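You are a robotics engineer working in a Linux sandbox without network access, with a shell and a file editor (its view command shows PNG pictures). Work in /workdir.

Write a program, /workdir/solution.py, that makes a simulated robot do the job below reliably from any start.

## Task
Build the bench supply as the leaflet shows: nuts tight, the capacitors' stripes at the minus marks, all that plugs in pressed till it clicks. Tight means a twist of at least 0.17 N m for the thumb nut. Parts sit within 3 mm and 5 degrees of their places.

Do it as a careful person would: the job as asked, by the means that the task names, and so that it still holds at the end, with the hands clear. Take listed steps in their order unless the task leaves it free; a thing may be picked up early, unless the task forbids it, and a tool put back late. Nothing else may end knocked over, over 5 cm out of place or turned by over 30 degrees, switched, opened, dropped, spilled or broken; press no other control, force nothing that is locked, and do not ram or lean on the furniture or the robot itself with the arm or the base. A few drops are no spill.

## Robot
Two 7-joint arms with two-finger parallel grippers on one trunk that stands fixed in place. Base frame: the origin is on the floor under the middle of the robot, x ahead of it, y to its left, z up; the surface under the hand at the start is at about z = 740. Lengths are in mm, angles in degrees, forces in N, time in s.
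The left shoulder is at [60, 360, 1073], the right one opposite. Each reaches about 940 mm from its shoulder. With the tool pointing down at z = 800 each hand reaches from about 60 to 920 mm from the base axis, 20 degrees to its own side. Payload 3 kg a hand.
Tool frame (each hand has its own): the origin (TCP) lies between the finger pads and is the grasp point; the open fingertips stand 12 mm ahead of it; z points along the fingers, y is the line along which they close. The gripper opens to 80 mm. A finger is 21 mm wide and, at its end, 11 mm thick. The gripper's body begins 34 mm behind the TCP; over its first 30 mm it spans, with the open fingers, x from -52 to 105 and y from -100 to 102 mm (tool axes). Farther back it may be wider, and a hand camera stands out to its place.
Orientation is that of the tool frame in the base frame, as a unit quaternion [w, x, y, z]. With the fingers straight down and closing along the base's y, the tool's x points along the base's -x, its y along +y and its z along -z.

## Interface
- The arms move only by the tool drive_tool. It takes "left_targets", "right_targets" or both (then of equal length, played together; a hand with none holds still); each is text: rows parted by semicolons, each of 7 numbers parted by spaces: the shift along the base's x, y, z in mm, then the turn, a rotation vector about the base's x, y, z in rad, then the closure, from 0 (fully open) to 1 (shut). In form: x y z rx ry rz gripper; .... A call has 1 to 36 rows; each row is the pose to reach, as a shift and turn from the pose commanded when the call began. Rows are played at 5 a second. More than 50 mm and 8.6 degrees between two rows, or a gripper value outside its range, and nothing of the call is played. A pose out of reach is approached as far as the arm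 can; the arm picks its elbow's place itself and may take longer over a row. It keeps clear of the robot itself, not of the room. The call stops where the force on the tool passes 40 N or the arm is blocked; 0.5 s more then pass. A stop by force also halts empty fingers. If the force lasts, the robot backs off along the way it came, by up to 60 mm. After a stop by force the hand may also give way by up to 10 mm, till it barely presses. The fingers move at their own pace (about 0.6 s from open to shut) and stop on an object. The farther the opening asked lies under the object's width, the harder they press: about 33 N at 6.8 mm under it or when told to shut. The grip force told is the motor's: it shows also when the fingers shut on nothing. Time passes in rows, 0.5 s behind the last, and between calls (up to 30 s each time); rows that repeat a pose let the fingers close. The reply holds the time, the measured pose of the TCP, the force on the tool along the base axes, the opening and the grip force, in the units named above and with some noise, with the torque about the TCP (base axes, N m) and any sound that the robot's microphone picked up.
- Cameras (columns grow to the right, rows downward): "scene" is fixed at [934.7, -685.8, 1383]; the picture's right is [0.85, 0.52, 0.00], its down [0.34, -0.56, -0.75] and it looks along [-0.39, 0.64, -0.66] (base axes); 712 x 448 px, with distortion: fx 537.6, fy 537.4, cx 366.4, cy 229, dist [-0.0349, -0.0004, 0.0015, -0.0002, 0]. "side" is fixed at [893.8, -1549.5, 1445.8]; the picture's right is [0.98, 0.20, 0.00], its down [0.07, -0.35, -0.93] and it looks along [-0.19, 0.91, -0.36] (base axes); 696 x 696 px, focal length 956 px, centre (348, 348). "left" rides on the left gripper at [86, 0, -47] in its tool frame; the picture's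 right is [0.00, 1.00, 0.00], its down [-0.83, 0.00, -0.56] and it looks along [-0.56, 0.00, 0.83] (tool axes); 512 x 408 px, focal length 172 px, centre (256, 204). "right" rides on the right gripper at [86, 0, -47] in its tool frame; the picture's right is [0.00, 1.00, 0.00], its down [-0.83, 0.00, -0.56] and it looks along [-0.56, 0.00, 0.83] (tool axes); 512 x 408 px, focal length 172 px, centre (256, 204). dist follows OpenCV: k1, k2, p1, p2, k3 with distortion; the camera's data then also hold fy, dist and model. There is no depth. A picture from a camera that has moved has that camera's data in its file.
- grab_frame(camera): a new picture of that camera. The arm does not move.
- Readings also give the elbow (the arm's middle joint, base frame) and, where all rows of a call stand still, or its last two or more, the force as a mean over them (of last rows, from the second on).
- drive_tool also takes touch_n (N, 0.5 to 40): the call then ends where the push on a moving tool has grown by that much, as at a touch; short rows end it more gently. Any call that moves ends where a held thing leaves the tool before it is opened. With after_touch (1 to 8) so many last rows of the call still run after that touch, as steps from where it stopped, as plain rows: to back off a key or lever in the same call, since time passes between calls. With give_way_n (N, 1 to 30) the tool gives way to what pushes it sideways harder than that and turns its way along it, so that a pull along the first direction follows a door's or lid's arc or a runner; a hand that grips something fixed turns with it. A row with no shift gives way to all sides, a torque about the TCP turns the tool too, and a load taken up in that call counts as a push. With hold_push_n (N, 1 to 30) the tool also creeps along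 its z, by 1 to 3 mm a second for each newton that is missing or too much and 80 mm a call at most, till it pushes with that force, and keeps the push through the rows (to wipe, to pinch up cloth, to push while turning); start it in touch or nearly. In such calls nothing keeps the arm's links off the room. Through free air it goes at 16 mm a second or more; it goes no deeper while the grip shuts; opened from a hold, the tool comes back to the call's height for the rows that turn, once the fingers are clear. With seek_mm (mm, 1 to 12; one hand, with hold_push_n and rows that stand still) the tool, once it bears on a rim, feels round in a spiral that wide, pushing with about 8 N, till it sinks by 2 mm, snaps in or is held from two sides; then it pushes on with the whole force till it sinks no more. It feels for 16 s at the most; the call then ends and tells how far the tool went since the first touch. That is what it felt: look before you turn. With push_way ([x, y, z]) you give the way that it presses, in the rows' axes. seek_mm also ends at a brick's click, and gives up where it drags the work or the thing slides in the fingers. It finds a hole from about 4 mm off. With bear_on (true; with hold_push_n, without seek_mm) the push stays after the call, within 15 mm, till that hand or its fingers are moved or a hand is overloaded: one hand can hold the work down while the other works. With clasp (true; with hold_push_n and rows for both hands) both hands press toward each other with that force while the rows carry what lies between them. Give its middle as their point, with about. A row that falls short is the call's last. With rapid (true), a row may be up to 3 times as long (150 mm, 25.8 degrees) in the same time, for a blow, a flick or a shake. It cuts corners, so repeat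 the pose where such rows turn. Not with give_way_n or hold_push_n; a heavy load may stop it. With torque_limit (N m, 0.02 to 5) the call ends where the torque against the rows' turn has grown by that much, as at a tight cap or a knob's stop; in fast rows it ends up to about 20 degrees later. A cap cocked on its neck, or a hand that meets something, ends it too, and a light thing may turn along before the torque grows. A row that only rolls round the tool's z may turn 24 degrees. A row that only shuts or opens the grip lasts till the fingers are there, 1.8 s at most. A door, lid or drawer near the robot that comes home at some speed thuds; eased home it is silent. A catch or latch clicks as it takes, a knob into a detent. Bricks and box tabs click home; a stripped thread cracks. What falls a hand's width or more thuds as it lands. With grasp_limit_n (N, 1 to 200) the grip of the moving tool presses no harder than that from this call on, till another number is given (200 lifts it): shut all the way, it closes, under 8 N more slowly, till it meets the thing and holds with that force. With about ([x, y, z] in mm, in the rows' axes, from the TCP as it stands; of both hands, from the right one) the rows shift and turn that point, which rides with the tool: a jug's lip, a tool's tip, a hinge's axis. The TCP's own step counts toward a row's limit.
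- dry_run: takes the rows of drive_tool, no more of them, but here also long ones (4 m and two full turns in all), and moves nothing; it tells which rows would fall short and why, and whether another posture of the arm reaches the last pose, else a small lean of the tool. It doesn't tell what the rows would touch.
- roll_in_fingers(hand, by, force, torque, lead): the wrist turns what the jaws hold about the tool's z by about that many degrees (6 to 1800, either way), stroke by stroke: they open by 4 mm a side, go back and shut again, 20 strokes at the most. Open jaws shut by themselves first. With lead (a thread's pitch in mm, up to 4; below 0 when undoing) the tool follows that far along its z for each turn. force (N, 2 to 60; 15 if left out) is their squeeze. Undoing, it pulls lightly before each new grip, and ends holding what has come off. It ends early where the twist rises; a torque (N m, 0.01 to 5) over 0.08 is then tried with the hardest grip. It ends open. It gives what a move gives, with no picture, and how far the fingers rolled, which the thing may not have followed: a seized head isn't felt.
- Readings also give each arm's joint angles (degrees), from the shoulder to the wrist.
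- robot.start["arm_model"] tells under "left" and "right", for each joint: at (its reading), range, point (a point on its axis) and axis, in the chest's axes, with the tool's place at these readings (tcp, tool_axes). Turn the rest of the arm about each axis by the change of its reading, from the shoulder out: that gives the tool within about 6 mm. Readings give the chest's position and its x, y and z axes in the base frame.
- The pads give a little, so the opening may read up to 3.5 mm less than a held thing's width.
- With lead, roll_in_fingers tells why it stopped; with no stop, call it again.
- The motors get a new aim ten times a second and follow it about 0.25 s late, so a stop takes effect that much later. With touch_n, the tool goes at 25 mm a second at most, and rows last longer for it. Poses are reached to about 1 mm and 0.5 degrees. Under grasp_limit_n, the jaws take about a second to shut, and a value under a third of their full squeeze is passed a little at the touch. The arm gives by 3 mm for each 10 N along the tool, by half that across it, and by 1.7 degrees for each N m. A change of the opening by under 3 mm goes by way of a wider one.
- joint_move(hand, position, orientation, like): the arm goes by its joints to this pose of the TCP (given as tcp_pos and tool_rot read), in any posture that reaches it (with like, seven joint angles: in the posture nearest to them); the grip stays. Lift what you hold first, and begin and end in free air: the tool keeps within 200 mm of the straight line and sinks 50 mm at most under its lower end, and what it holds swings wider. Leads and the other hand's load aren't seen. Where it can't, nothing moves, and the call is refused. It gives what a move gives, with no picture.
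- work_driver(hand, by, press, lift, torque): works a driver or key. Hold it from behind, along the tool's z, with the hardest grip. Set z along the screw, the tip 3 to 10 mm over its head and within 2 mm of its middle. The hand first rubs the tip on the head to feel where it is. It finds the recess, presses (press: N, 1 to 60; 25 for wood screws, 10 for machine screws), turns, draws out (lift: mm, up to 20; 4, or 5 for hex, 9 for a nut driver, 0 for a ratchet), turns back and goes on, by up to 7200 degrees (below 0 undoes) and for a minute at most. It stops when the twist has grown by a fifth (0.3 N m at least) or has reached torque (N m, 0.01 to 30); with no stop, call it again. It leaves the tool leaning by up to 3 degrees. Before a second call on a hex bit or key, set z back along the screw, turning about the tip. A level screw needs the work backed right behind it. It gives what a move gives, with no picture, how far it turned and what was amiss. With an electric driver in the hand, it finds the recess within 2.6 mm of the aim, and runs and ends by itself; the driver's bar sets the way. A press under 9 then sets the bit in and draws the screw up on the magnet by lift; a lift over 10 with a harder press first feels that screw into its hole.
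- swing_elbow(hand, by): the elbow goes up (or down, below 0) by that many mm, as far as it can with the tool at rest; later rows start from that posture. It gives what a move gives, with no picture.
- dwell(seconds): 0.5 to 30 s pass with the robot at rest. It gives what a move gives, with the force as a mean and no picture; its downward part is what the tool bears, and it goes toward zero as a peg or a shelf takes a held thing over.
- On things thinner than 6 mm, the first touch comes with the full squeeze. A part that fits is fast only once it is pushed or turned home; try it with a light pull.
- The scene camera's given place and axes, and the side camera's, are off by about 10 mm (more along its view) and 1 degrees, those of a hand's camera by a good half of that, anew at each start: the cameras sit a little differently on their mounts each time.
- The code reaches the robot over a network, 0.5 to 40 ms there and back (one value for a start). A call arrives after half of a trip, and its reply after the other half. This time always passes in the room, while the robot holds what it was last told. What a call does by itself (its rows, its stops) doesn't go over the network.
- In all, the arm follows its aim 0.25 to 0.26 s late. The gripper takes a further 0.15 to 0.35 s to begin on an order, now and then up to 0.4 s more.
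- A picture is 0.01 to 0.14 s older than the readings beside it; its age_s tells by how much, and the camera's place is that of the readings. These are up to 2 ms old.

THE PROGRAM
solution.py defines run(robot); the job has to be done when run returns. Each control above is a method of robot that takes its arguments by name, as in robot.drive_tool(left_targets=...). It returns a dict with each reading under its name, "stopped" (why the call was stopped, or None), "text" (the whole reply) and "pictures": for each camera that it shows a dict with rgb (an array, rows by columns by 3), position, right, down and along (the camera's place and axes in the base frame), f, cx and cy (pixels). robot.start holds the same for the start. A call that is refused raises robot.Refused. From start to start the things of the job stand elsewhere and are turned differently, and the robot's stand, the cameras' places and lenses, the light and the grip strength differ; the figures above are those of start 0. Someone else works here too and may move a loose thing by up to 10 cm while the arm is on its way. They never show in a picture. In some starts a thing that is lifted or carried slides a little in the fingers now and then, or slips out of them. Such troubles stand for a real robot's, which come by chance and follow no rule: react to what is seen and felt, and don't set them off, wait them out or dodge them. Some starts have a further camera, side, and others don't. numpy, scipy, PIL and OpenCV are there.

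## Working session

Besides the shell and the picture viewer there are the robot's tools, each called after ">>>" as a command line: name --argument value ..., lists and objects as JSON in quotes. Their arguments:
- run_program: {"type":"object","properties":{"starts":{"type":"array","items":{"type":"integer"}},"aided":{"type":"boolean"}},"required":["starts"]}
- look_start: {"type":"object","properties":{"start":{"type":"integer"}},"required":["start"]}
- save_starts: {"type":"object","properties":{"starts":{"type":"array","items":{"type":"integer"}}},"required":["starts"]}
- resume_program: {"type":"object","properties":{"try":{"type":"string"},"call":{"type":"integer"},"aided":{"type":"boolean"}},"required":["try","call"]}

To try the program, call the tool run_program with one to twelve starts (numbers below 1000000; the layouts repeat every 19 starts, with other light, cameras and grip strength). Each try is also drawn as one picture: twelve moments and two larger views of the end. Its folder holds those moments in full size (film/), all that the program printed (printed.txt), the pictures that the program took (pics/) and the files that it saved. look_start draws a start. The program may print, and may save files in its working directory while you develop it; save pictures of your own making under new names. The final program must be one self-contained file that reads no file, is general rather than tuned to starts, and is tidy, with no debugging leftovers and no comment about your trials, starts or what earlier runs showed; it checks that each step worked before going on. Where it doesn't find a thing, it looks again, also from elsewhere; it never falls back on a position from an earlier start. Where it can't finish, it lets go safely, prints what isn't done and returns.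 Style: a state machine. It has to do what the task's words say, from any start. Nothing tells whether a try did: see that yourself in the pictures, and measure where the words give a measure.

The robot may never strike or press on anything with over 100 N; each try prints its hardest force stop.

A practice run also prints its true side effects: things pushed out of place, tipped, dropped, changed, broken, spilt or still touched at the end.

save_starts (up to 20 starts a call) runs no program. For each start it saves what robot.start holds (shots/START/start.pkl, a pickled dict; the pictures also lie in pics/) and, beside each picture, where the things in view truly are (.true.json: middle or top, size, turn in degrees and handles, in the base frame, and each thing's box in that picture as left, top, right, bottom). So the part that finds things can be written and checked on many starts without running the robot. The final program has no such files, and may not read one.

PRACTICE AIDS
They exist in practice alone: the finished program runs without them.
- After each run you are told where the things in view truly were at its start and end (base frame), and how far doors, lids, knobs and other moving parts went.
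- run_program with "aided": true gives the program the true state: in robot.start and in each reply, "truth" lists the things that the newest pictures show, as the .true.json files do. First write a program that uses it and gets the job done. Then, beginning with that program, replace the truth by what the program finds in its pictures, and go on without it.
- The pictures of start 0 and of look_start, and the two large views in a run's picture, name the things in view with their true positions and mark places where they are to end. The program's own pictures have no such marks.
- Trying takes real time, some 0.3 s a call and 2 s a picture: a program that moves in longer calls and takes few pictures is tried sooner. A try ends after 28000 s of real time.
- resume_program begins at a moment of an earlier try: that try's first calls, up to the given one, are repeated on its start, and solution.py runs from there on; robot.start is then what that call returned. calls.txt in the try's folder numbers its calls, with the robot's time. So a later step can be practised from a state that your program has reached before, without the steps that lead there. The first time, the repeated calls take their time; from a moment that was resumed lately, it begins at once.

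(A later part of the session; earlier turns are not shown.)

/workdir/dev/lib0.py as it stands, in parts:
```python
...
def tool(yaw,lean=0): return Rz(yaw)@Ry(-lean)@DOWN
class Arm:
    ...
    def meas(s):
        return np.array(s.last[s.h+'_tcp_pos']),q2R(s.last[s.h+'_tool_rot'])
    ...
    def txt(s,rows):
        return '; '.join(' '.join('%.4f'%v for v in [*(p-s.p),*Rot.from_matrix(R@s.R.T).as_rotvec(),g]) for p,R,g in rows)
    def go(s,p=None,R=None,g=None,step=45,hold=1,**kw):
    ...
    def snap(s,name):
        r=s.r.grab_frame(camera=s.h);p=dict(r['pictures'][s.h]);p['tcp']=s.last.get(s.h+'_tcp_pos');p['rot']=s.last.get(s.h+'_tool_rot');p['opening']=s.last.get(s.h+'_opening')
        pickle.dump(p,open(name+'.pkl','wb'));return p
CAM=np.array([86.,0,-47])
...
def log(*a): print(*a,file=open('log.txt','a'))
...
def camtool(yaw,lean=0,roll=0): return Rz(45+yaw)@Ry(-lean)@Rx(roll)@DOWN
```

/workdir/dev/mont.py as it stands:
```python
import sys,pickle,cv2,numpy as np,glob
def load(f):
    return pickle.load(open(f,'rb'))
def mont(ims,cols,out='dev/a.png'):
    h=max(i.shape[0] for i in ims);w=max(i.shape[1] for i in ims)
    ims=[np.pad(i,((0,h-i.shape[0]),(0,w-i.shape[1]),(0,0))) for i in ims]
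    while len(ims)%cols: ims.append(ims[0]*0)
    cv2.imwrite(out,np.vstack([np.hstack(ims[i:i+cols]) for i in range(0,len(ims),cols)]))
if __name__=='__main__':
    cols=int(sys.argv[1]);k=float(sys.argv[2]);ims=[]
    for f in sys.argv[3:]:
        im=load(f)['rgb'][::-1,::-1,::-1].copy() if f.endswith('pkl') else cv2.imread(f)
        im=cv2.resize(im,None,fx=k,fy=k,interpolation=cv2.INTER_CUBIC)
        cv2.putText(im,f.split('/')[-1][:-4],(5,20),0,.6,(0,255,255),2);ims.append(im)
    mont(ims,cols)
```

```bash
cd /workdir; grep -E " go |dwell|smooth|other" runs/006_start8/log.txt | cut -c1-100; python3 dev/mont.py 3 1.25 runs/006_start8/v*.pkl runs/006_start8/h*.pkl
```

```text
right go [ 500. -450. 1050.] err [1.  0.8 1.9] [-0.11  0.    0.  ] F [0.0, -0.1, -0.3] op 79.9 t 2.6
left go [450.  82. 953.] err [-1.5  3.4  0.6] [0.11 0.04 0.03] F [-0.1, -0.3, -0.7] op 80.1 t 4.5 pi
   dwell 5.5 [-1.2  3.6  0.5] [0.3, 0.0, 1073.0] [0.6, 0.5, -0.2]
   dwell 6.5 [-1.2  3.6  0.5] [0.3, 0.0, 1073.0] [-0.1, 0.1, -0.1]
   dwell 7.5 [-1.2  3.6  0.5] [0.3, 0.0, 1073.0] [-0.6, 0.0, 0.0]
   dwell 8.5 [-1.2  3.6  0.5] [0.3, 0.0, 1073.0] [0.3, 0.1, 0.3]
   dwell 9.5 [-1.2  3.6  0.5] [0.3, 0.0, 1073.0] [0.3, 0.2, 0.4]
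   dwell 10.5 [-1.2  3.6  0.5] [0.3, 0.0, 1073.0] [0.2, -0.2, 0.2]
   dwell 11.5 [-1.2  3.6  0.5] [0.3, 0.0, 1073.0] [-0.2, 0.1, 0.2]
   dwell 12.5 [-1.2  3.6  0.5] [0.3, 0.0, 1073.0] [-0.4, 1.0, -0.6]
left go [435. 110. 843.] err [ 0.3 -1.1 -3.7] [0.06 0.15 0.03] F [0.1, 0.6, -0.8] op 80.1 t 13.8 pic
   dwell 14.8 [ 0.4 -1.1 -3.5] [0.3, 0.0, 1073.0] [0.4, 0.5, -0.1]
   dwell 15.8 [ 0.3 -1.1 -3.6] [0.3, 0.0, 1073.0] [0.7, 0.1, -0.5]
   dwell 16.8 [ 0.3 -1.1 -3.6] [0.3, 0.0, 1073.0] [0.0, -0.3, 0.6]
   dwell 17.8 [ 0.3 -1.  -3.6] [0.3, 0.0, 1073.0] [0.2, -0.3, 0.9]
   dwell 18.8 [ 0.3 -1.  -3.6] [0.3, 0.0, 1073.0] [0.7, 0.6, 0.2]
   dwell 19.8 [ 0.3 -1.  -3.6] [0.3, 0.0, 1073.0] [0.8, -0.4, 0.2]
   dwell 20.9 [ 0.3 -1.  -3.6] [0.3, 0.0, 1073.0] [0.6, 0.1, 0.4]
   dwell 21.9 [ 0.3 -1.  -3.6] [0.3, 0.0, 1073.0] [-0.2, -0.9, -0.1]
smooth 8 [-1.6  1.9  0.3]
   dwell 25.0 [-1.7  1.7  0.5] [0.3, 0.0, 1073.0] [-0.7, 0.8, 0.2]
   dwell 26.0 [-1.7  1.7  0.4] [0.3, 0.0, 1073.0] [0.1, 0.3, 0.0]
   dwell 27.0 [-1.7  1.7  0.4] [0.3, 0.0, 1073.0] [-0.4, -0.2, -0.7]
   dwell 28.0 [-1.7  1.7  0.4] [0.3, 0.0, 1073.0] [0.2, 0.4, 0.1]
smooth 14 [-0.1 -0.7  0.1]
   dwell 32.3 [ 0.  -0.6  0.1] [0.3, 0.0, 1073.0] [-0.6, -0.8, -0.2]
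   dwell 33.3 [ 0.  -0.6  0.1] [0.3, 0.0, 1073.0] [0.3, -0.4, 0.3]
   dwell 34.3 [ 0.  -0.6  0.1] [0.3, 0.0, 1073.0] [-0.2, 0.2, -0.3]
   dwell 35.3 [ 0.  -0.6  0.1] [0.3, 0.0, 1073.0] [-0.2, 0.0, 0.7]
left go [436. 110. 843.] err [-0.2  0.3  0.2] [0.   0.   0.03] F [0.7, -0.1, 0.4] op 80.1 t 36.0 pic
   dwell 37.0 [-0.3  0.3  0.2] [0.3, 0.0, 1073.0] [0.7, -0.5, 0.4]
   dwell 38.0 [-0.4  0.3  0.2] [0.3, 0.0, 1073.0] [0.2, 0.2, -0.3]
left go [436.  110.5 843. ] err [-0.3  0.7 -0.1] [0.06 0.15 0.03] F [-0.3, 0.2, 0.9] op 80.1 t 38.7 
   dwell 39.7 [-0.2  0.6  0. ] [0.3, 0.0, 1073.0] [0.5, -1.6, 0.0]
   dwell 40.7 [-0.2  0.6  0. ] [0.3, 0.0, 1073.0] [0.4, -0.4, -0.4]
left go [436.  110.5 843.5] err [ 0.9  0.5 -0.2] [0.06 0.15 0.03] F [-0.4, 0.1, -0.1] op 80.1 t 41.4
   dwell 42.4 [ 0.8  0.5 -0.2] [0.3, 0.0, 1073.0] [0.1, -0.5, 0.0]
   dwell 43.4 [ 0.8  0.5 -0.2] [0.3, 0.0, 1073.0] [-0.1, -0.1, 0.1]
left go [435.7 110.2 843.5] err [ 1.1 -0.3 -0.3] [0.06 0.15 0.03] F [-0.4, -0.5, 0.4] op 80.1 t 44.1
   dwell 45.1 [ 1.1 -0.2 -0.3] [0.3, 0.0, 1073.0] [-0.6, 0.1, -0.1]
   dwell 46.2 [ 1.1 -0.3 -0.3] [0.3, 0.0, 1073.0] [-0.1, 1.0, 0.1]
left go [440.7 110.2 843.5] err [0.1 0.5 0.6] [0.06 0.15 0.03] F [-0.2, 0.1, -0.1] op 80.1 t 46.9 pi
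   dwell 47.9 [0.1 0.4 0.7] [0.3, 0.0, 1073.0] [-0.4, 0.9, 0.1]
   dwell 48.9 [0.1 0.4 0.7] [0.3, 0.0, 1073.0] [0.2, 0.2, -0.2]
left go [440.7 110.2 833.5] err [0.1 0.4 0.6] [0.11 0.04 0.03] F [0.2, -0.3, 0.6] op 80.1 t 49.6 pic
   dwell 50.6 [0.1 0.3 0.7] [0.3, 0.0, 1073.0] [-0.1, 0.0, -1.2]
   dwell 51.6 [0.1 0.3 0.7] [0.3, 0.0, 1073.0] [0.8, -0.7, 0.1]
left go [440.7 110.2 843.5] err [-1.2 -0.7  1.2] [0.06 0.15 0.03] F [0.0, 0.5, -0.7] op 80.1 t 52.3 
   dwell 53.3 [-1.  -0.7  1. ] [0.3, 0.0, 1073.0] [0.0, -0.5, 0.7]
   dwell 54.3 [-1.  -0.7  1. ] [0.3, 0.0, 1073.0] [0.1, -0.1, -0.4]
left go [500. 100. 950.] err [-1.   1.7  1.5] [0.06 0.15 0.03] F [0.1, -0.1, -0.5] op 80.1 t 55.6 pi
left go [ 8.157e+02 -4.000e-01  9.523e+02] err [-1.4 -1.2  0.5] [0.12 0.01 0.1 ] F [0.2, 0.3, 0.8] o
left go [841.1 -23.3 910.8] err [-0.6  0.6  1.6] [-0.18 -0.02  0.11] F [0.4, -0.4, -1.0] op 80.1 t 6
left go [ 852.    12.9 1000.8] err [ 0.3 -0.3  2.6] [-0.1  -0.19  0.02] F [0.2, 0.5, 1.1] op 80.1 t 
left go [ 550.  150. 1000.] err [ 0.9  0.9 -2.3] [ 0.34  0.11 -0.11] F [-0.3, -0.3, 0.5] op 80.1 t 6
right go [ 550. -200. 1000.] err [1.  1.  1.2] [0. 0. 0.] F [-0.4, 0.1, -0.2] op 79.9 t 67.8 pics []
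left go [550. 110. 950.] err [1.1 0.  1. ] [-0.23 -0.23  0.28] F [-0.4, -0.2, -1.0] op 80.1 t 71.8 p
left go [550.  60. 930.] err [ 1.3 -1.1  1.7] [ 0.19  0.   -0.  ] F [0.6, -0.6, 0.1] op 80.1 t 73.5 
right go [ 550. -200. 1000.] err [0.9 0.9 0.1] [ 0.06  0.15 -0.08] F [0.5, -0.3, 0.2] op 79.9 t 76.0
other 6 [550.9, -199.1, 1000.1] [-0.001, -0.382, 0.924, 0.001]
right go [ 550. -200. 1000.] err [0.  0.5 0.1] [-0.08  0.08 -0.16] F [0.9, 0.6, -0.8] op 79.9 t 78.5
other 7 [550.0, -199.5, 1000.1] [-0.001, -0.706, 0.708, 0.0]
right go [ 550. -200. 1000.] err [ 0.8 -0.3 -0.9] [-0.15 -0.06 -0.18] F [0.1, 0.1, -0.7] op 79.9 t 8
other 8 [550.8, -200.3, 999.1] [0.001, 0.923, -0.384, 0.001]
right go [ 550. -200. 1000.] err [-0.5 -0.2 -0.2] [ 0.16  0.   -0.08] F [0.5, 0.4, 0.0] op 79.9 t 88
other 9 [549.5, -200.2, 999.8] [-0.001, 0.708, 0.707, 0.001]
```

View /workdir/dev/a.png

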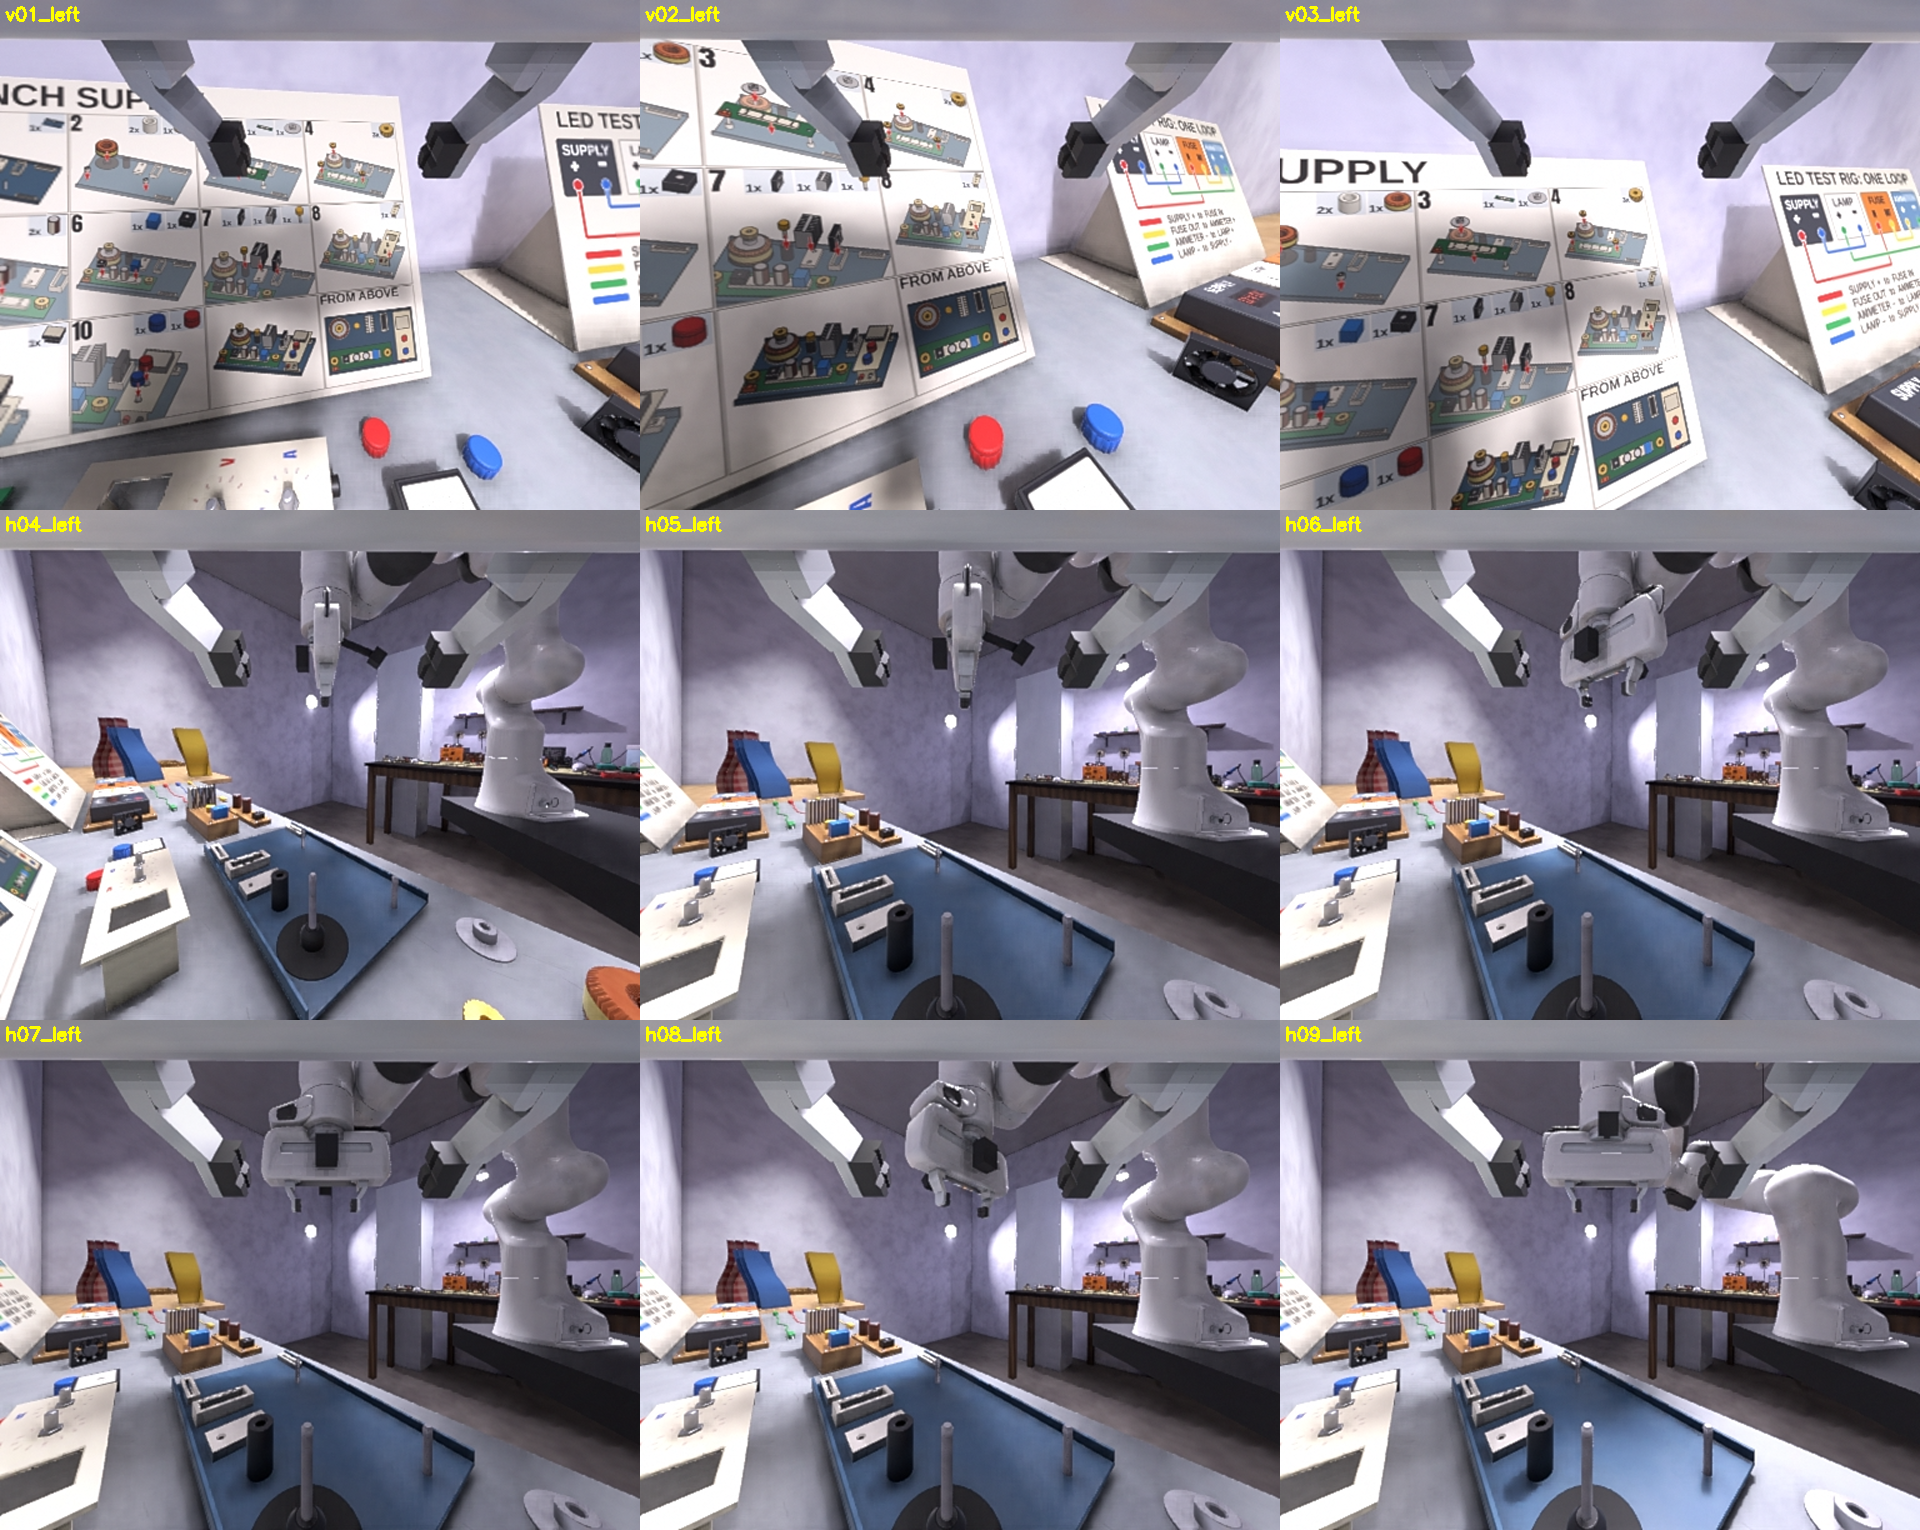

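```bash
cd /workdir; cat > dev/geo.py <<'E'
import sys,glob,pickle,cv2,numpy as np,itertools,json,os
from scipy.spatial.transform import Rotation as Rot
from scipy.optimize import least_squares
sys.path.insert(0,'/workdir/dev')
from mont import mont
def views(d,h,pat='v*'):
    V=[]
    for f in sorted(glob.glob(f'{d}/{pat}_{h}.pkl')):
        v=pickle.load(open(f,'rb'));v['name']=os.path.basename(f)[:-4]
        R=np.stack([v['right'],v['down'],v['along']],1);U,_,W=np.linalg.svd(R);v['R0']=U@W;V.append(v)
    return V
def apply(V,x):
    for v in V: v['o']=v['position']+v['R0']@x[:3];v['R']=v['R0']@Rot.from_rotvec(x[3:6]).as_matrix()
def proj(v,P):
    q=(np.asarray(P,float)-v['o'])@v['R'];return q[...,:2]/q[...,2:]*v['f']+[255.5,203.5]
def calib(V,zfix=None):
    sift=cv2.SIFT_create(contrastThreshold=0.02,enable_precise_upscale=True);F=[]
    m=np.full((408,512),255,np.uint8);m[250:,:200]=0;m[250:,320:]=0;m[350:]=0
    for v in V:
        k,d=sift.detectAndCompute(cv2.cvtColor(v['rgb'],cv2.COLOR_RGB2GRAY),m);F.append((np.array([p.pt for p in k]),np.sqrt(d/d.sum(1,keepdims=True))))
    I=[];J=[];A=[];Bb=[];bf=cv2.BFMatcher()
    for i,j in itertools.combinations(range(len(V)),2):
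        for a,b in bf.knnMatch(F[i][1],F[j][1],k=2):
            if a.distance<0.72*b.distance: I.append(i);J.append(j);A.append(F[i][0][a.queryIdx]);Bb.append(F[j][0][a.trainIdx])
    I,J,A,Bb=map(np.array,(I,J,A,Bb))
    def res(x,sel,pts=False):
        apply(V,x);O=np.array([v['o'] for v in V]);R=np.array([v['R'] for v in V]);f=V[0]['f']
        def ray(i,p):
            d=np.einsum('nij,nj->ni',R[i],np.c_[(p-[255.5,203.5])/f,np.ones(len(p))]);return d
        a=ray(I[sel],A[sel]);b=ray(J[sel],Bb[sel]);t=O[J[sel]]-O[I[sel]]
        n=np.cross(a,b);nn=np.linalg.norm(n,axis=1)
        la=np.einsum('nij,ni->nj',R[I[sel]],np.cross(b,t))[:,:2];lb=np.einsum('nij,ni->nj',R[J[sel]],np.cross(t,a))[:,:2]
        e=(t*n).sum(1)/np.sqrt((la**2).sum(1)+(lb**2).sum(1))*f
        if pts:
            sa=(np.cross(t,b)*n).sum(1)/nn**2;sb=(np.cross(t,a)*n).sum(1)/nn**2
            return e,O[I[sel]]+a*sa[:,None],sa,sb
        return e
    x=np.zeros(6);al=np.ones(len(I),bool);pri=np.array([6,6,6,.02,.02,.02])
    for th in (8,3,1.5,.8,.6):
        e,P,sa,sb=res(x,al,True);sel=(abs(e)<th)&(sa>40)&(sb>40)&(sa<1500)
        r=least_squares(lambda x:np.r_[res(x,sel),x/pri*.2],x,loss='soft_l1',f_scale=th/4,x_scale=pri);x=r.x
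    sd=np.sqrt(np.diag(np.linalg.inv(r.jac.T@r.jac)))*.25
    e,P,sa,sb=res(x,sel,True)
    print(sel.sum(),len(I),'rms',e.std().round(3),'x',x[:3].round(2),np.degrees(x[3:6]).round(3),'sd',sd[:3].round(2),np.degrees(sd[3:6]).round(3))
    return x,P
def ortho(v,c,yaw,z,size,s):
    a=np.radians(yaw);ex=np.array([np.cos(a),np.sin(a),0]);ey=np.array([-np.sin(a),np.cos(a),0])
    X,Y=np.meshgrid((np.arange(int(size[0]*s))+.5)/s-size[0]/2,size[1]/2-(np.arange(int(size[1]*s))+.5)/s)
    P=np.array([c[0],c[1],z])+X[...,None]*ex+Y[...,None]*ey
    q=proj(v,P).astype(np.float32);q[((P-v['o'])@v['R'][:,2])<10]=-9
    return cv2.remap(v['rgb'],q[...,0],q[...,1],cv2.INTER_CUBIC)[...,::-1].copy()
def B(u,w,z): return np.array([(u+w)*.70711,(w-u)*.70711,z])
def load(d,pat='v*'):
    V={}
    for h in ('left','right'):
        V[h]=views(d,h,pat);f=f'{d}/cal_{h}.npy'
        if not V[h]: continue
        if not os.path.exists(f): np.save(f,calib(views(d,h))[0])
        apply(V[h],np.load(f))
    return V
if __name__=='__main__':
    ims=[]
    for s in (3,4,7,8,10,13,15,17,18):
        V=load(f'runs/005_start{s}')
        im=ortho(V['right'][2],B(680,480,0),-45,755,(420,260),1.5);cv2.putText(im,str(s),(5,25),0,1,(0,255,255),2);ims.append(im)
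    mont(ims,3)
E
python3 dev/geo.py
```

```text
422 813 rms 0.23 x [ 5.11 -0.24 -1.  ] [ 0.226  0.341 -0.348] sd [0.15 0.17 0.17] [0.032 0.029 0.023]
536 967 rms 0.258 x [-2.62 -0.96 -6.47] [0.423 0.194 0.073] sd [0.17 0.24 0.2 ] [0.043 0.031 0.024]
248 472 rms 0.239 x [ 0.77 -3.16  8.66] [ 0.618 -0.064 -0.788] sd [0.2  0.21 0.18] [0.041 0.032 0.027]
585 1104 rms 0.248 x [ -0.48   1.   -17.95] [0.206 0.055 0.105] sd [0.08 0.2  0.17] [0.036 0.023 0.019]
495 838 rms 0.258 x [ 1.81 -1.83 -4.91] [-0.077 -0.159  1.201] sd [0.13 0.18 0.17] [0.031 0.023 0.02 ]
672 1156 rms 0.243 x [-1.52  7.61  2.26] [ 0.428 -0.045  0.23 ] sd [0.17 0.18 0.15] [0.029 0.027 0.018]
411 818 rms 0.261 x [ 6.44 -1.96 -3.28] [ 0.073  0.141 -0.456] sd [0.16 0.2  0.18] [0.037 0.03  0.025]
498 985 rms 0.266 x [-1.73  6.13 -3.49] [ 0.732 -0.001 -0.051] sd [0.17 0.28 0.2 ] [0.041 0.034 0.022]
422 760 rms 0.241 x [-2.23 -1.4  -5.27] [-0.269 -0.813  0.453] sd [0.15 0.18 0.17] [0.032 0.027 0.023]
480 905 rms 0.265 x [-2.87 -0.91  6.24] [ 0.058  0.171 -0.212] sd [0.13 0.24 0.18] [0.04  0.031 0.025]
282 529 rms 0.241 x [ 0.52 -1.37 -4.39] [-0.071 -0.034 -0.598] sd [0.16 0.2  0.2 ] [0.037 0.029 0.027]
585 1013 rms 0.243 x [-1.28 -5.57 -1.79] [-0.256 -0.45  -0.515] sd [0.18 0.22 0.16] [0.03 0.03 0.02]
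442 859 rms 0.239 x [-0.05  2.34 -2.34] [-0.244 -0.179  0.031] sd [0.16 0.18 0.16] [0.033 0.028 0.021]
387 655 rms 0.262 x [-5.81  5.99 -2.65] [ 0.068 -0.267  0.189] sd [0.17 0.26 0.21] [0.039 0.03  0.022]
357 676 rms 0.228 x [ 1.91  0.09 -4.27] [ 0.371 -0.456  0.21 ] sd [0.16 0.2  0.17] [0.036 0.028 0.025]
430 853 rms 0.228 x [-4.03  6.93 -1.01] [ 0.077 -0.133 -0.051] sd [0.19 0.22 0.19] [0.037 0.033 0.026]
589 1049 rms 0.256 x [-1.1  -0.74  5.87] [-0.181 -0.265 -0.151] sd [0.12 0.17 0.17] [0.028 0.022 0.02 ]
363 659 rms 0.237 x [-5.56 -0.33 -6.92] [ 0.265 -0.558 -0.324] sd [0.16 0.28 0.22] [0.043 0.039 0.029]
```

View /workdir/dev/a.png

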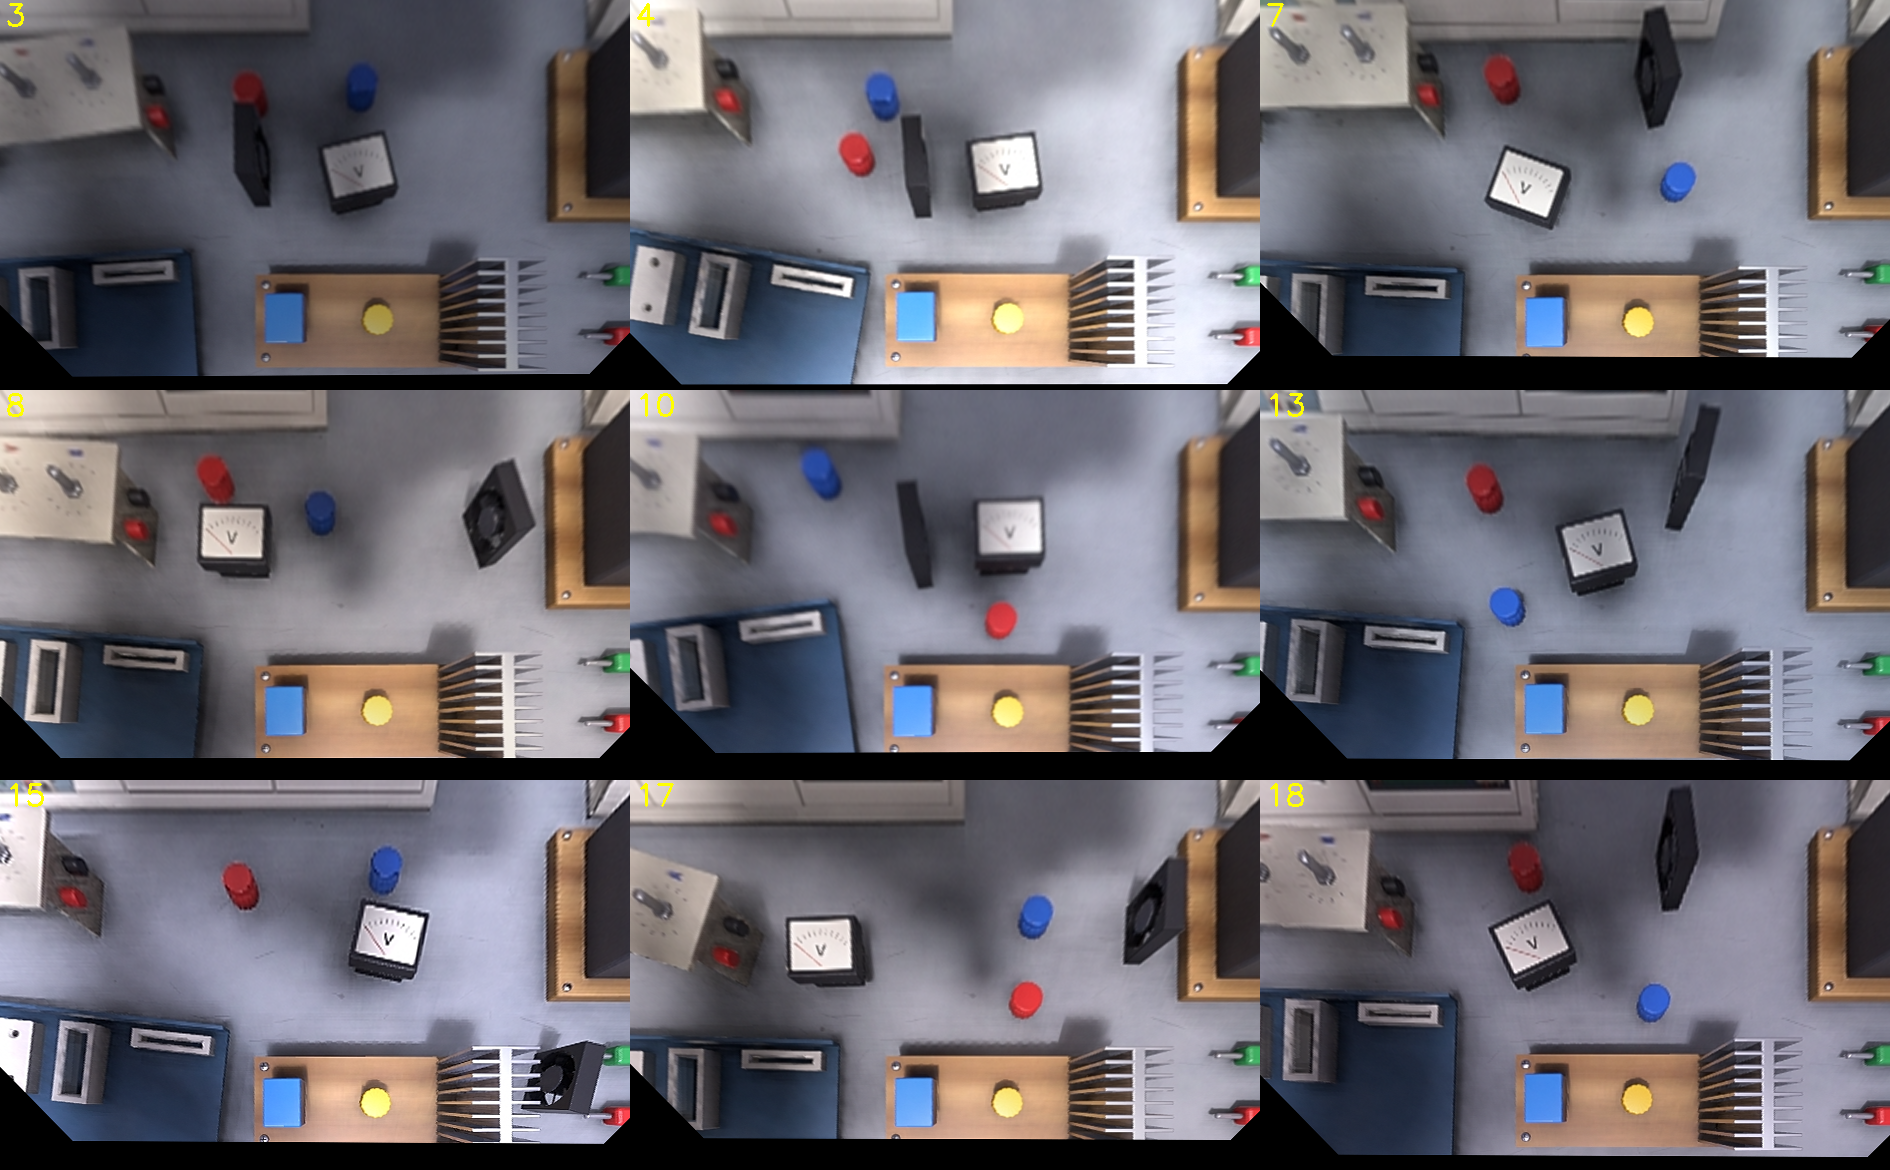

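```bash
cd /workdir; cat > dev/e5.py <<'E'
LV=[(260,290,1000,0,0,0),(230,300,890,0,0,0),(280,420,900,0,0,0),(330,300,930,0,25,0),(400,470,960,0,-25,0),(470,440,930,0,0,0),(470,300,930,0,0,0),(330,380,930,-90,0,0),(330,480,930,-120,0,0),(200,400,930,-60,0,0)]
RV=[(700,300,1000,0,0,0),(720,250,920,0,0,0),(690,390,930,0,8,0),(640,300,950,0,25,0),(540,400,960,0,-15,0),(500,330,930,0,0,0),(600,330,930,60,0,0),(660,430,930,-90,0,0),(660,470,930,-130,0,0),(700,430,930,-50,15,0)]
def run(robot):
    L=Arm(robot,'left');Rr=Arm(robot,'right')
    n=[0]
    def look(arm,u,w,z,yaw,lean=0,roll=0):
        R=camtool(yaw,lean,roll);p=B(u,w,z)-R@CAM
        arm.go(p,R,step=35)
        n[0]+=1;arm.snap('v%02d_%s'%(n[0],arm.h))
    Rr.go([500,-450,1050],tool(0))
    for a in LV: look(L,*a)
    for a in [(200,330,865,0),(270,310,860,0),(250,400,850,0),(220,500,850,0),(280,500,850,0),(340,500,865,0),(430,500,875,0),(480,500,875,0),(530,500,875,0),(560,400,880,0),(490,400,880,0),(420,400,885,0),(370,400,885,0),(370,300,885,0),(500,300,880,0),(570,290,880,0),
        (470,230,860,0,30),(470,380,870,0,35),(270,380,830,0,35),(230,200,820,0,35),(150,400,860,-90,35),(330,520,850,-90,35)]: look(L,*a)
    L.go([500,150,950],tool(0))
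    def rep(name,d,k,**kw):
        E=[]
        for i in range(k):
            rows=[(L.p+np.array(x,float),L.R,0) for x in d]
            L.last=robot.drive_tool(left_targets=L.txt(rows),**kw);L.p=rows[-1][0];E.append(L.meas()[0]-L.p)
        log('REP',name,np.array(E).round(1).tolist())
    rep('zero',[[0,0,0]],5)
    rep('tiny',[[0,0,-.1]],5)
    rep('1mm',[[0,0,-1]],5)
    rep('1mm hold',[[0,0,-1]]*4,5)
    rep('ramp',[[0,0,-1],[0,0,-2],[0,0,-3],[0,0,-4]],5)
    rep('touch',[[0,0,-4]],5,touch_n=3)
    rep('give',[[0,0,4]],5,give_way_n=3)
    rep('outback',[[0,0,4],[0,0,0]],5)
    L.go([400,250,1000],tool(0));L.go([350,400,1050],tool(0))
    for a in RV: look(Rr,*a)
    for a in [(670,290,880,0),(740,280,885,0),(690,370,895,0),(620,450,870,-30),(660,470,870,-45,10),(700,180,840,0,35),(560,350,860,-90,35),(560,480,850,-90,35)]: look(Rr,*a)
E
cat dev/lib0.py dev/e5.py > solution.py
```

```text
(no output)
```

>>> run_program --starts '[1,15]'

```text
start 1: the program ran to its end; ended at 132 s after 144 calls; force stops 0; side effects: none; picture: runs/007_start1/film.png
truly, at the start (base frame, mm): supply chassis middle [598.0, -62.0, 774.0], turned -41.0 degrees; ring transformer middle [364.0, 108.0, 755.0], turned -37.0 degrees; clamp disc middle [427.0, 25.0, 746.0], turned -43.0 degrees; board spacer middle [538.0, 110.0, 747.0], turned -71.0 degrees; board spacer middle [482.0, 188.0, 747.0], turned -8.0 degrees; regulator board middle [576.0, 187.0, 757.0], turned -45.0 degrees; cooling fan middle [901.0, -216.0, 760.0], turned -39.0 degrees; thumb nut middle [408.0, 182.0, 748.0], turned -34.0 degrees; thumb nut middle [443.0, 91.0, 748.0], turned -37.0 degrees; thumb nut middle [488.0, 68.0, 748.0], turned -52.0 degrees; smoothing capacitor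 middle [732.0, -286.0, 765.0], turned -45.0 degrees; smoothing capacitor middle [770.0, -325.0, 765.0], turned -45.0 degrees; square rectifier middle [694.0, -248.0, 755.0], turned -45.0 degrees; cube relay middle [750.0, -192.0, 780.0], turned -45.0 degrees; fuse carrier middle [786.0, -228.0, 765.0], turned -45.0 degrees; heat sink middle [824.0, -265.0, 791.0], turned -45.0 degrees
truly, at the end (base frame, mm): supply chassis middle [598.0, -62.0, 774.0], turned -41.0 degrees; ring transformer middle [364.0, 108.0, 755.0], turned -37.0 degrees; clamp disc middle [427.0, 25.0, 746.0], turned -43.0 degrees; board spacer middle [538.0, 110.0, 747.0], turned -71.0 degrees; board spacer middle [482.0, 188.0, 747.0], turned -8.0 degrees; regulator board middle [576.0, 187.0, 757.0], turned -45.0 degrees; cooling fan middle [901.0, -216.0, 760.0], turned -39.0 degrees; thumb nut middle [408.0, 182.0, 748.0], turned -34.0 degrees; thumb nut middle [443.0, 91.0, 748.0], turned -37.0 degrees; thumb nut middle [488.0, 68.0, 748.0], turned -52.0 degrees; smoothing capacitor middle [732.0, -286.0, 765.0], turned -45.0 degrees; smoothing capacitor middle [770.0, -325.0, 765.0], turned -45.0 degrees; square rectifier middle [694.0, -248.0, 755.0], turned -45.0 degrees; cube relay middle [750.0, -192.0, 780.0], turned -45.0 degrees; fuse carrier middle [786.0, -228.0, 765.0], turned -45.0 degrees; heat sink middle [824.0, -265.0, 791.0], turned -45.0 degrees
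SHORT left [500. 150. 950.]
SHORT left [ 400.  250. 1000.]
SHORT left [ 350.  400. 1050.]
SHORT right [839.67732106 -97.95026212 823.        ]
SHORT right [ 891.88923111 -134.3509      838.64777889]

start 15: the program ran to its end; ended at 134 s after 144 calls; force stops 0; side effects: none; picture: runs/007_start15/film.png
truly, at the start (base frame, mm): supply chassis middle [607.0, -68.0, 774.0], turned -51.0 degrees; ring transformer middle [355.0, 105.0, 755.0], turned -56.0 degrees; clamp disc middle [439.0, 24.0, 746.0], turned -52.0 degrees; board spacer middle [407.0, 62.0, 747.0], turned -25.0 degrees; board spacer middle [517.0, 145.0, 747.0], turned -21.0 degrees; regulator board middle [576.0, 187.0, 757.0], turned -45.0 degrees; cooling fan middle [882.0, -304.0, 760.0], turned -59.0 degrees; thumb nut middle [433.0, 161.0, 748.0], turned -66.0 degrees; thumb nut middle [457.0, 103.0, 748.0], turned -47.0 degrees; thumb nut middle [502.0, 75.0, 748.0], turned -61.0 degrees; smoothing capacitor middle [732.0, -286.0, 765.0], turned -45.0 degrees; smoothing capacitor middle [770.0, -325.0, 765.0], turned -45.0 degrees; square rectifier middle [694.0, -248.0, 755.0], turned -45.0 degrees; cube relay middle [750.0, -192.0, 780.0], turned -45.0 degrees; fuse carrier middle [786.0, -228.0, 765.0], turned -45.0 degrees; heat sink middle [824.0, -265.0, 791.0], turned -45.0 degrees
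truly, at the end (base frame, mm): supply chassis middle [607.0, -68.0, 774.0], turned -51.0 degrees; ring transformer middle [355.0, 105.0, 755.0], turned -56.0 degrees; clamp disc middle [439.0, 24.0, 746.0], turned -52.0 degrees; board spacer middle [407.0, 62.0, 747.0], turned -25.0 degrees; board spacer middle [517.0, 145.0, 747.0], turned -21.0 degrees; regulator board middle [576.0, 187.0, 757.0], turned -45.0 degrees; cooling fan middle [882.0, -304.0, 760.0], turned -59.0 degrees; thumb nut middle [433.0, 161.0, 748.0], turned -66.0 degrees; thumb nut middle [457.0, 103.0, 748.0], turned -47.0 degrees; thumb nut middle [502.0, 75.0, 748.0], turned -61.0 degrees; smoothing capacitor middle [732.0, -286.0, 765.0], turned -45.0 degrees; smoothing capacitor middle [770.0, -325.0, 765.0], turned -45.0 degrees; square rectifier middle [694.0, -248.0, 755.0], turned -45.0 degrees; cube relay middle [750.0, -192.0, 780.0], turned -45.0 degrees; fuse carrier middle [786.0, -228.0, 765.0], turned -45.0 degrees; heat sink middle [824.0, -265.0, 791.0], turned -45.0 degrees
SHORT left [555.78818318 159.80658318 853.        ]
SHORT left [514.63825208  47.94565208 923.74870452]
SHORT left [718.42348318 110.30888318 828.        ]
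SHORT left [690.13908318  -2.82871682 833.        ]
SHORT left [640.64138318  46.66898318 838.        ]
SHORT left [528.49735504 146.65795504 840.82742744]
SHORT left [500. 150. 950.]
SHORT left [ 400.  250. 1000.]
SHORT left [ 350.  400. 1050.]
SHORT right [839.67732106 -97.95026212 823.        ]
SHORT right [ 891.88923111 -134.3509      838.64777889]
```

```bash
cd /workdir; grep REP runs/007_start*/log.txt | cut -d: -f2-; python3 -c "
import sys;sys.path.insert(0,'dev')
from geo import *
load('runs/007_start1');load('runs/007_start15')"; python3 dev/mont.py 3 1.25 runs/007_start1/v2[7-9]*.pkl runs/007_start1/v3[0-2]*.pkl runs/007_start1/v4[89]*.pkl runs/007_start1/v50*
```

```text
REP zero [[-0.1, -0.1, -0.1], [-0.1, 0.0, -0.2], [-0.1, 0.0, -0.1], [-0.1, 0.0, -0.1], [-0.1, 0.0, -0.1]]
REP tiny [[-0.1, 0.0, 0.0], [-0.1, 0.0, 0.1], [-0.1, 0.0, 0.2], [-0.1, 0.0, 0.3], [-0.1, 0.0, 0.4]]
REP 1mm [[-1.4, 0.1, 0.5], [-1.1, 0.2, 0.5], [-1.4, 0.2, 0.2], [-1.1, 0.2, 0.2], [-0.4, -0.3, 0.4]]
REP 1mm hold [[-0.4, -0.2, 0.6], [-0.3, -0.3, 0.6], [-0.4, -0.1, 0.6], [-1.3, -0.3, 0.8], [-1.5, -0.3, 0.8]]
REP ramp [[-0.6, -0.3, 1.0], [-0.6, -0.5, 0.7], [-0.6, -0.3, 1.0], [-0.8, -0.8, 0.5], [-1.0, -0.7, 1.1]]
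REP touch [[-1.0, -0.6, 1.3], [-0.7, -0.9, 0.9], [-0.8, -1.1, 1.0], [-0.8, -0.3, 0.7], [-0.7, 0.2, 0.6]]
REP give [[-0.7, -0.4, 0.8], [-0.5, 0.1, 0.9], [-0.8, 0.1, 0.1], [-0.7, 0.0, 0.3], [-0.7, 0.0, 0.7]]
REP outback [[-0.8, -0.2, 0.9], [-0.8, -0.1, 0.8], [-0.8, 0.1, 0.7], [-0.8, 0.2, 0.7], [-0.8, 0.4, 0.9]]
REP zero [[0.0, 0.3, -0.3], [0.0, 0.4, -0.3], [0.0, 0.4, -0.3], [0.0, 0.4, -0.3], [0.0, 0.4, -0.3]]
REP tiny [[0.0, 0.4, -0.2], [0.0, 0.4, -0.1], [1.0, 0.0, 1.1], [1.0, 0.6, 0.4], [0.6, 1.3, 0.6]]
REP 1mm [[0.2, 0.8, 0.0], [0.5, 0.6, 0.1], [0.5, 0.6, 0.0], [0.5, 0.5, 1.0], [1.6, 0.6, 0.9]]
REP 1mm hold [[0.5, 0.4, 1.0], [0.5, 0.3, 0.2], [0.5, 0.3, 1.2], [0.5, 0.3, 0.8], [0.6, 0.2, 0.7]]
REP ramp [[0.3, 0.6, 0.5], [0.4, 0.5, 1.3], [0.3, 0.4, 0.9], [0.4, 0.5, 0.3], [-0.4, -1.2, 0.4]]
REP touch [[0.7, -0.9, 0.9], [0.0, -0.3, 0.2], [1.0, -0.2, 1.2], [1.0, 0.9, 1.4], [0.7, 0.7, 1.6]]
REP give [[0.6, 1.1, 0.9], [0.4, 0.4, 1.5], [0.2, 0.6, 1.3], [0.3, 1.1, 1.3], [0.2, 0.9, 1.4]]
REP outback [[0.2, 0.7, 1.4], [0.1, 0.7, 1.9], [0.3, 0.9, 2.0], [0.3, 1.8, 1.4], [0.7, 0.7, 1.4]]
2847 5699 rms 0.259 x [-5.75  1.4  -3.19] [-0.368  0.45  -0.167] sd [0.06 0.07 0.06] [0.01  0.01  0.007]
1018 1988 rms 0.258 x [ 0.97 -1.7   9.35] [-0.517  0.306  0.031] sd [0.1  0.15 0.16] [0.018 0.018 0.016]
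3937 8103 rms 0.252 x [-0.06  2.22 -2.69] [-0.342 -0.234  0.165] sd [0.05 0.06 0.06] [0.009 0.009 0.006]
1198 2072 rms 0.245 x [-5.67  6.37 -2.8 ] [ 0.066 -0.245  0.177] sd [0.11 0.13 0.12] [0.017 0.019 0.015]
```

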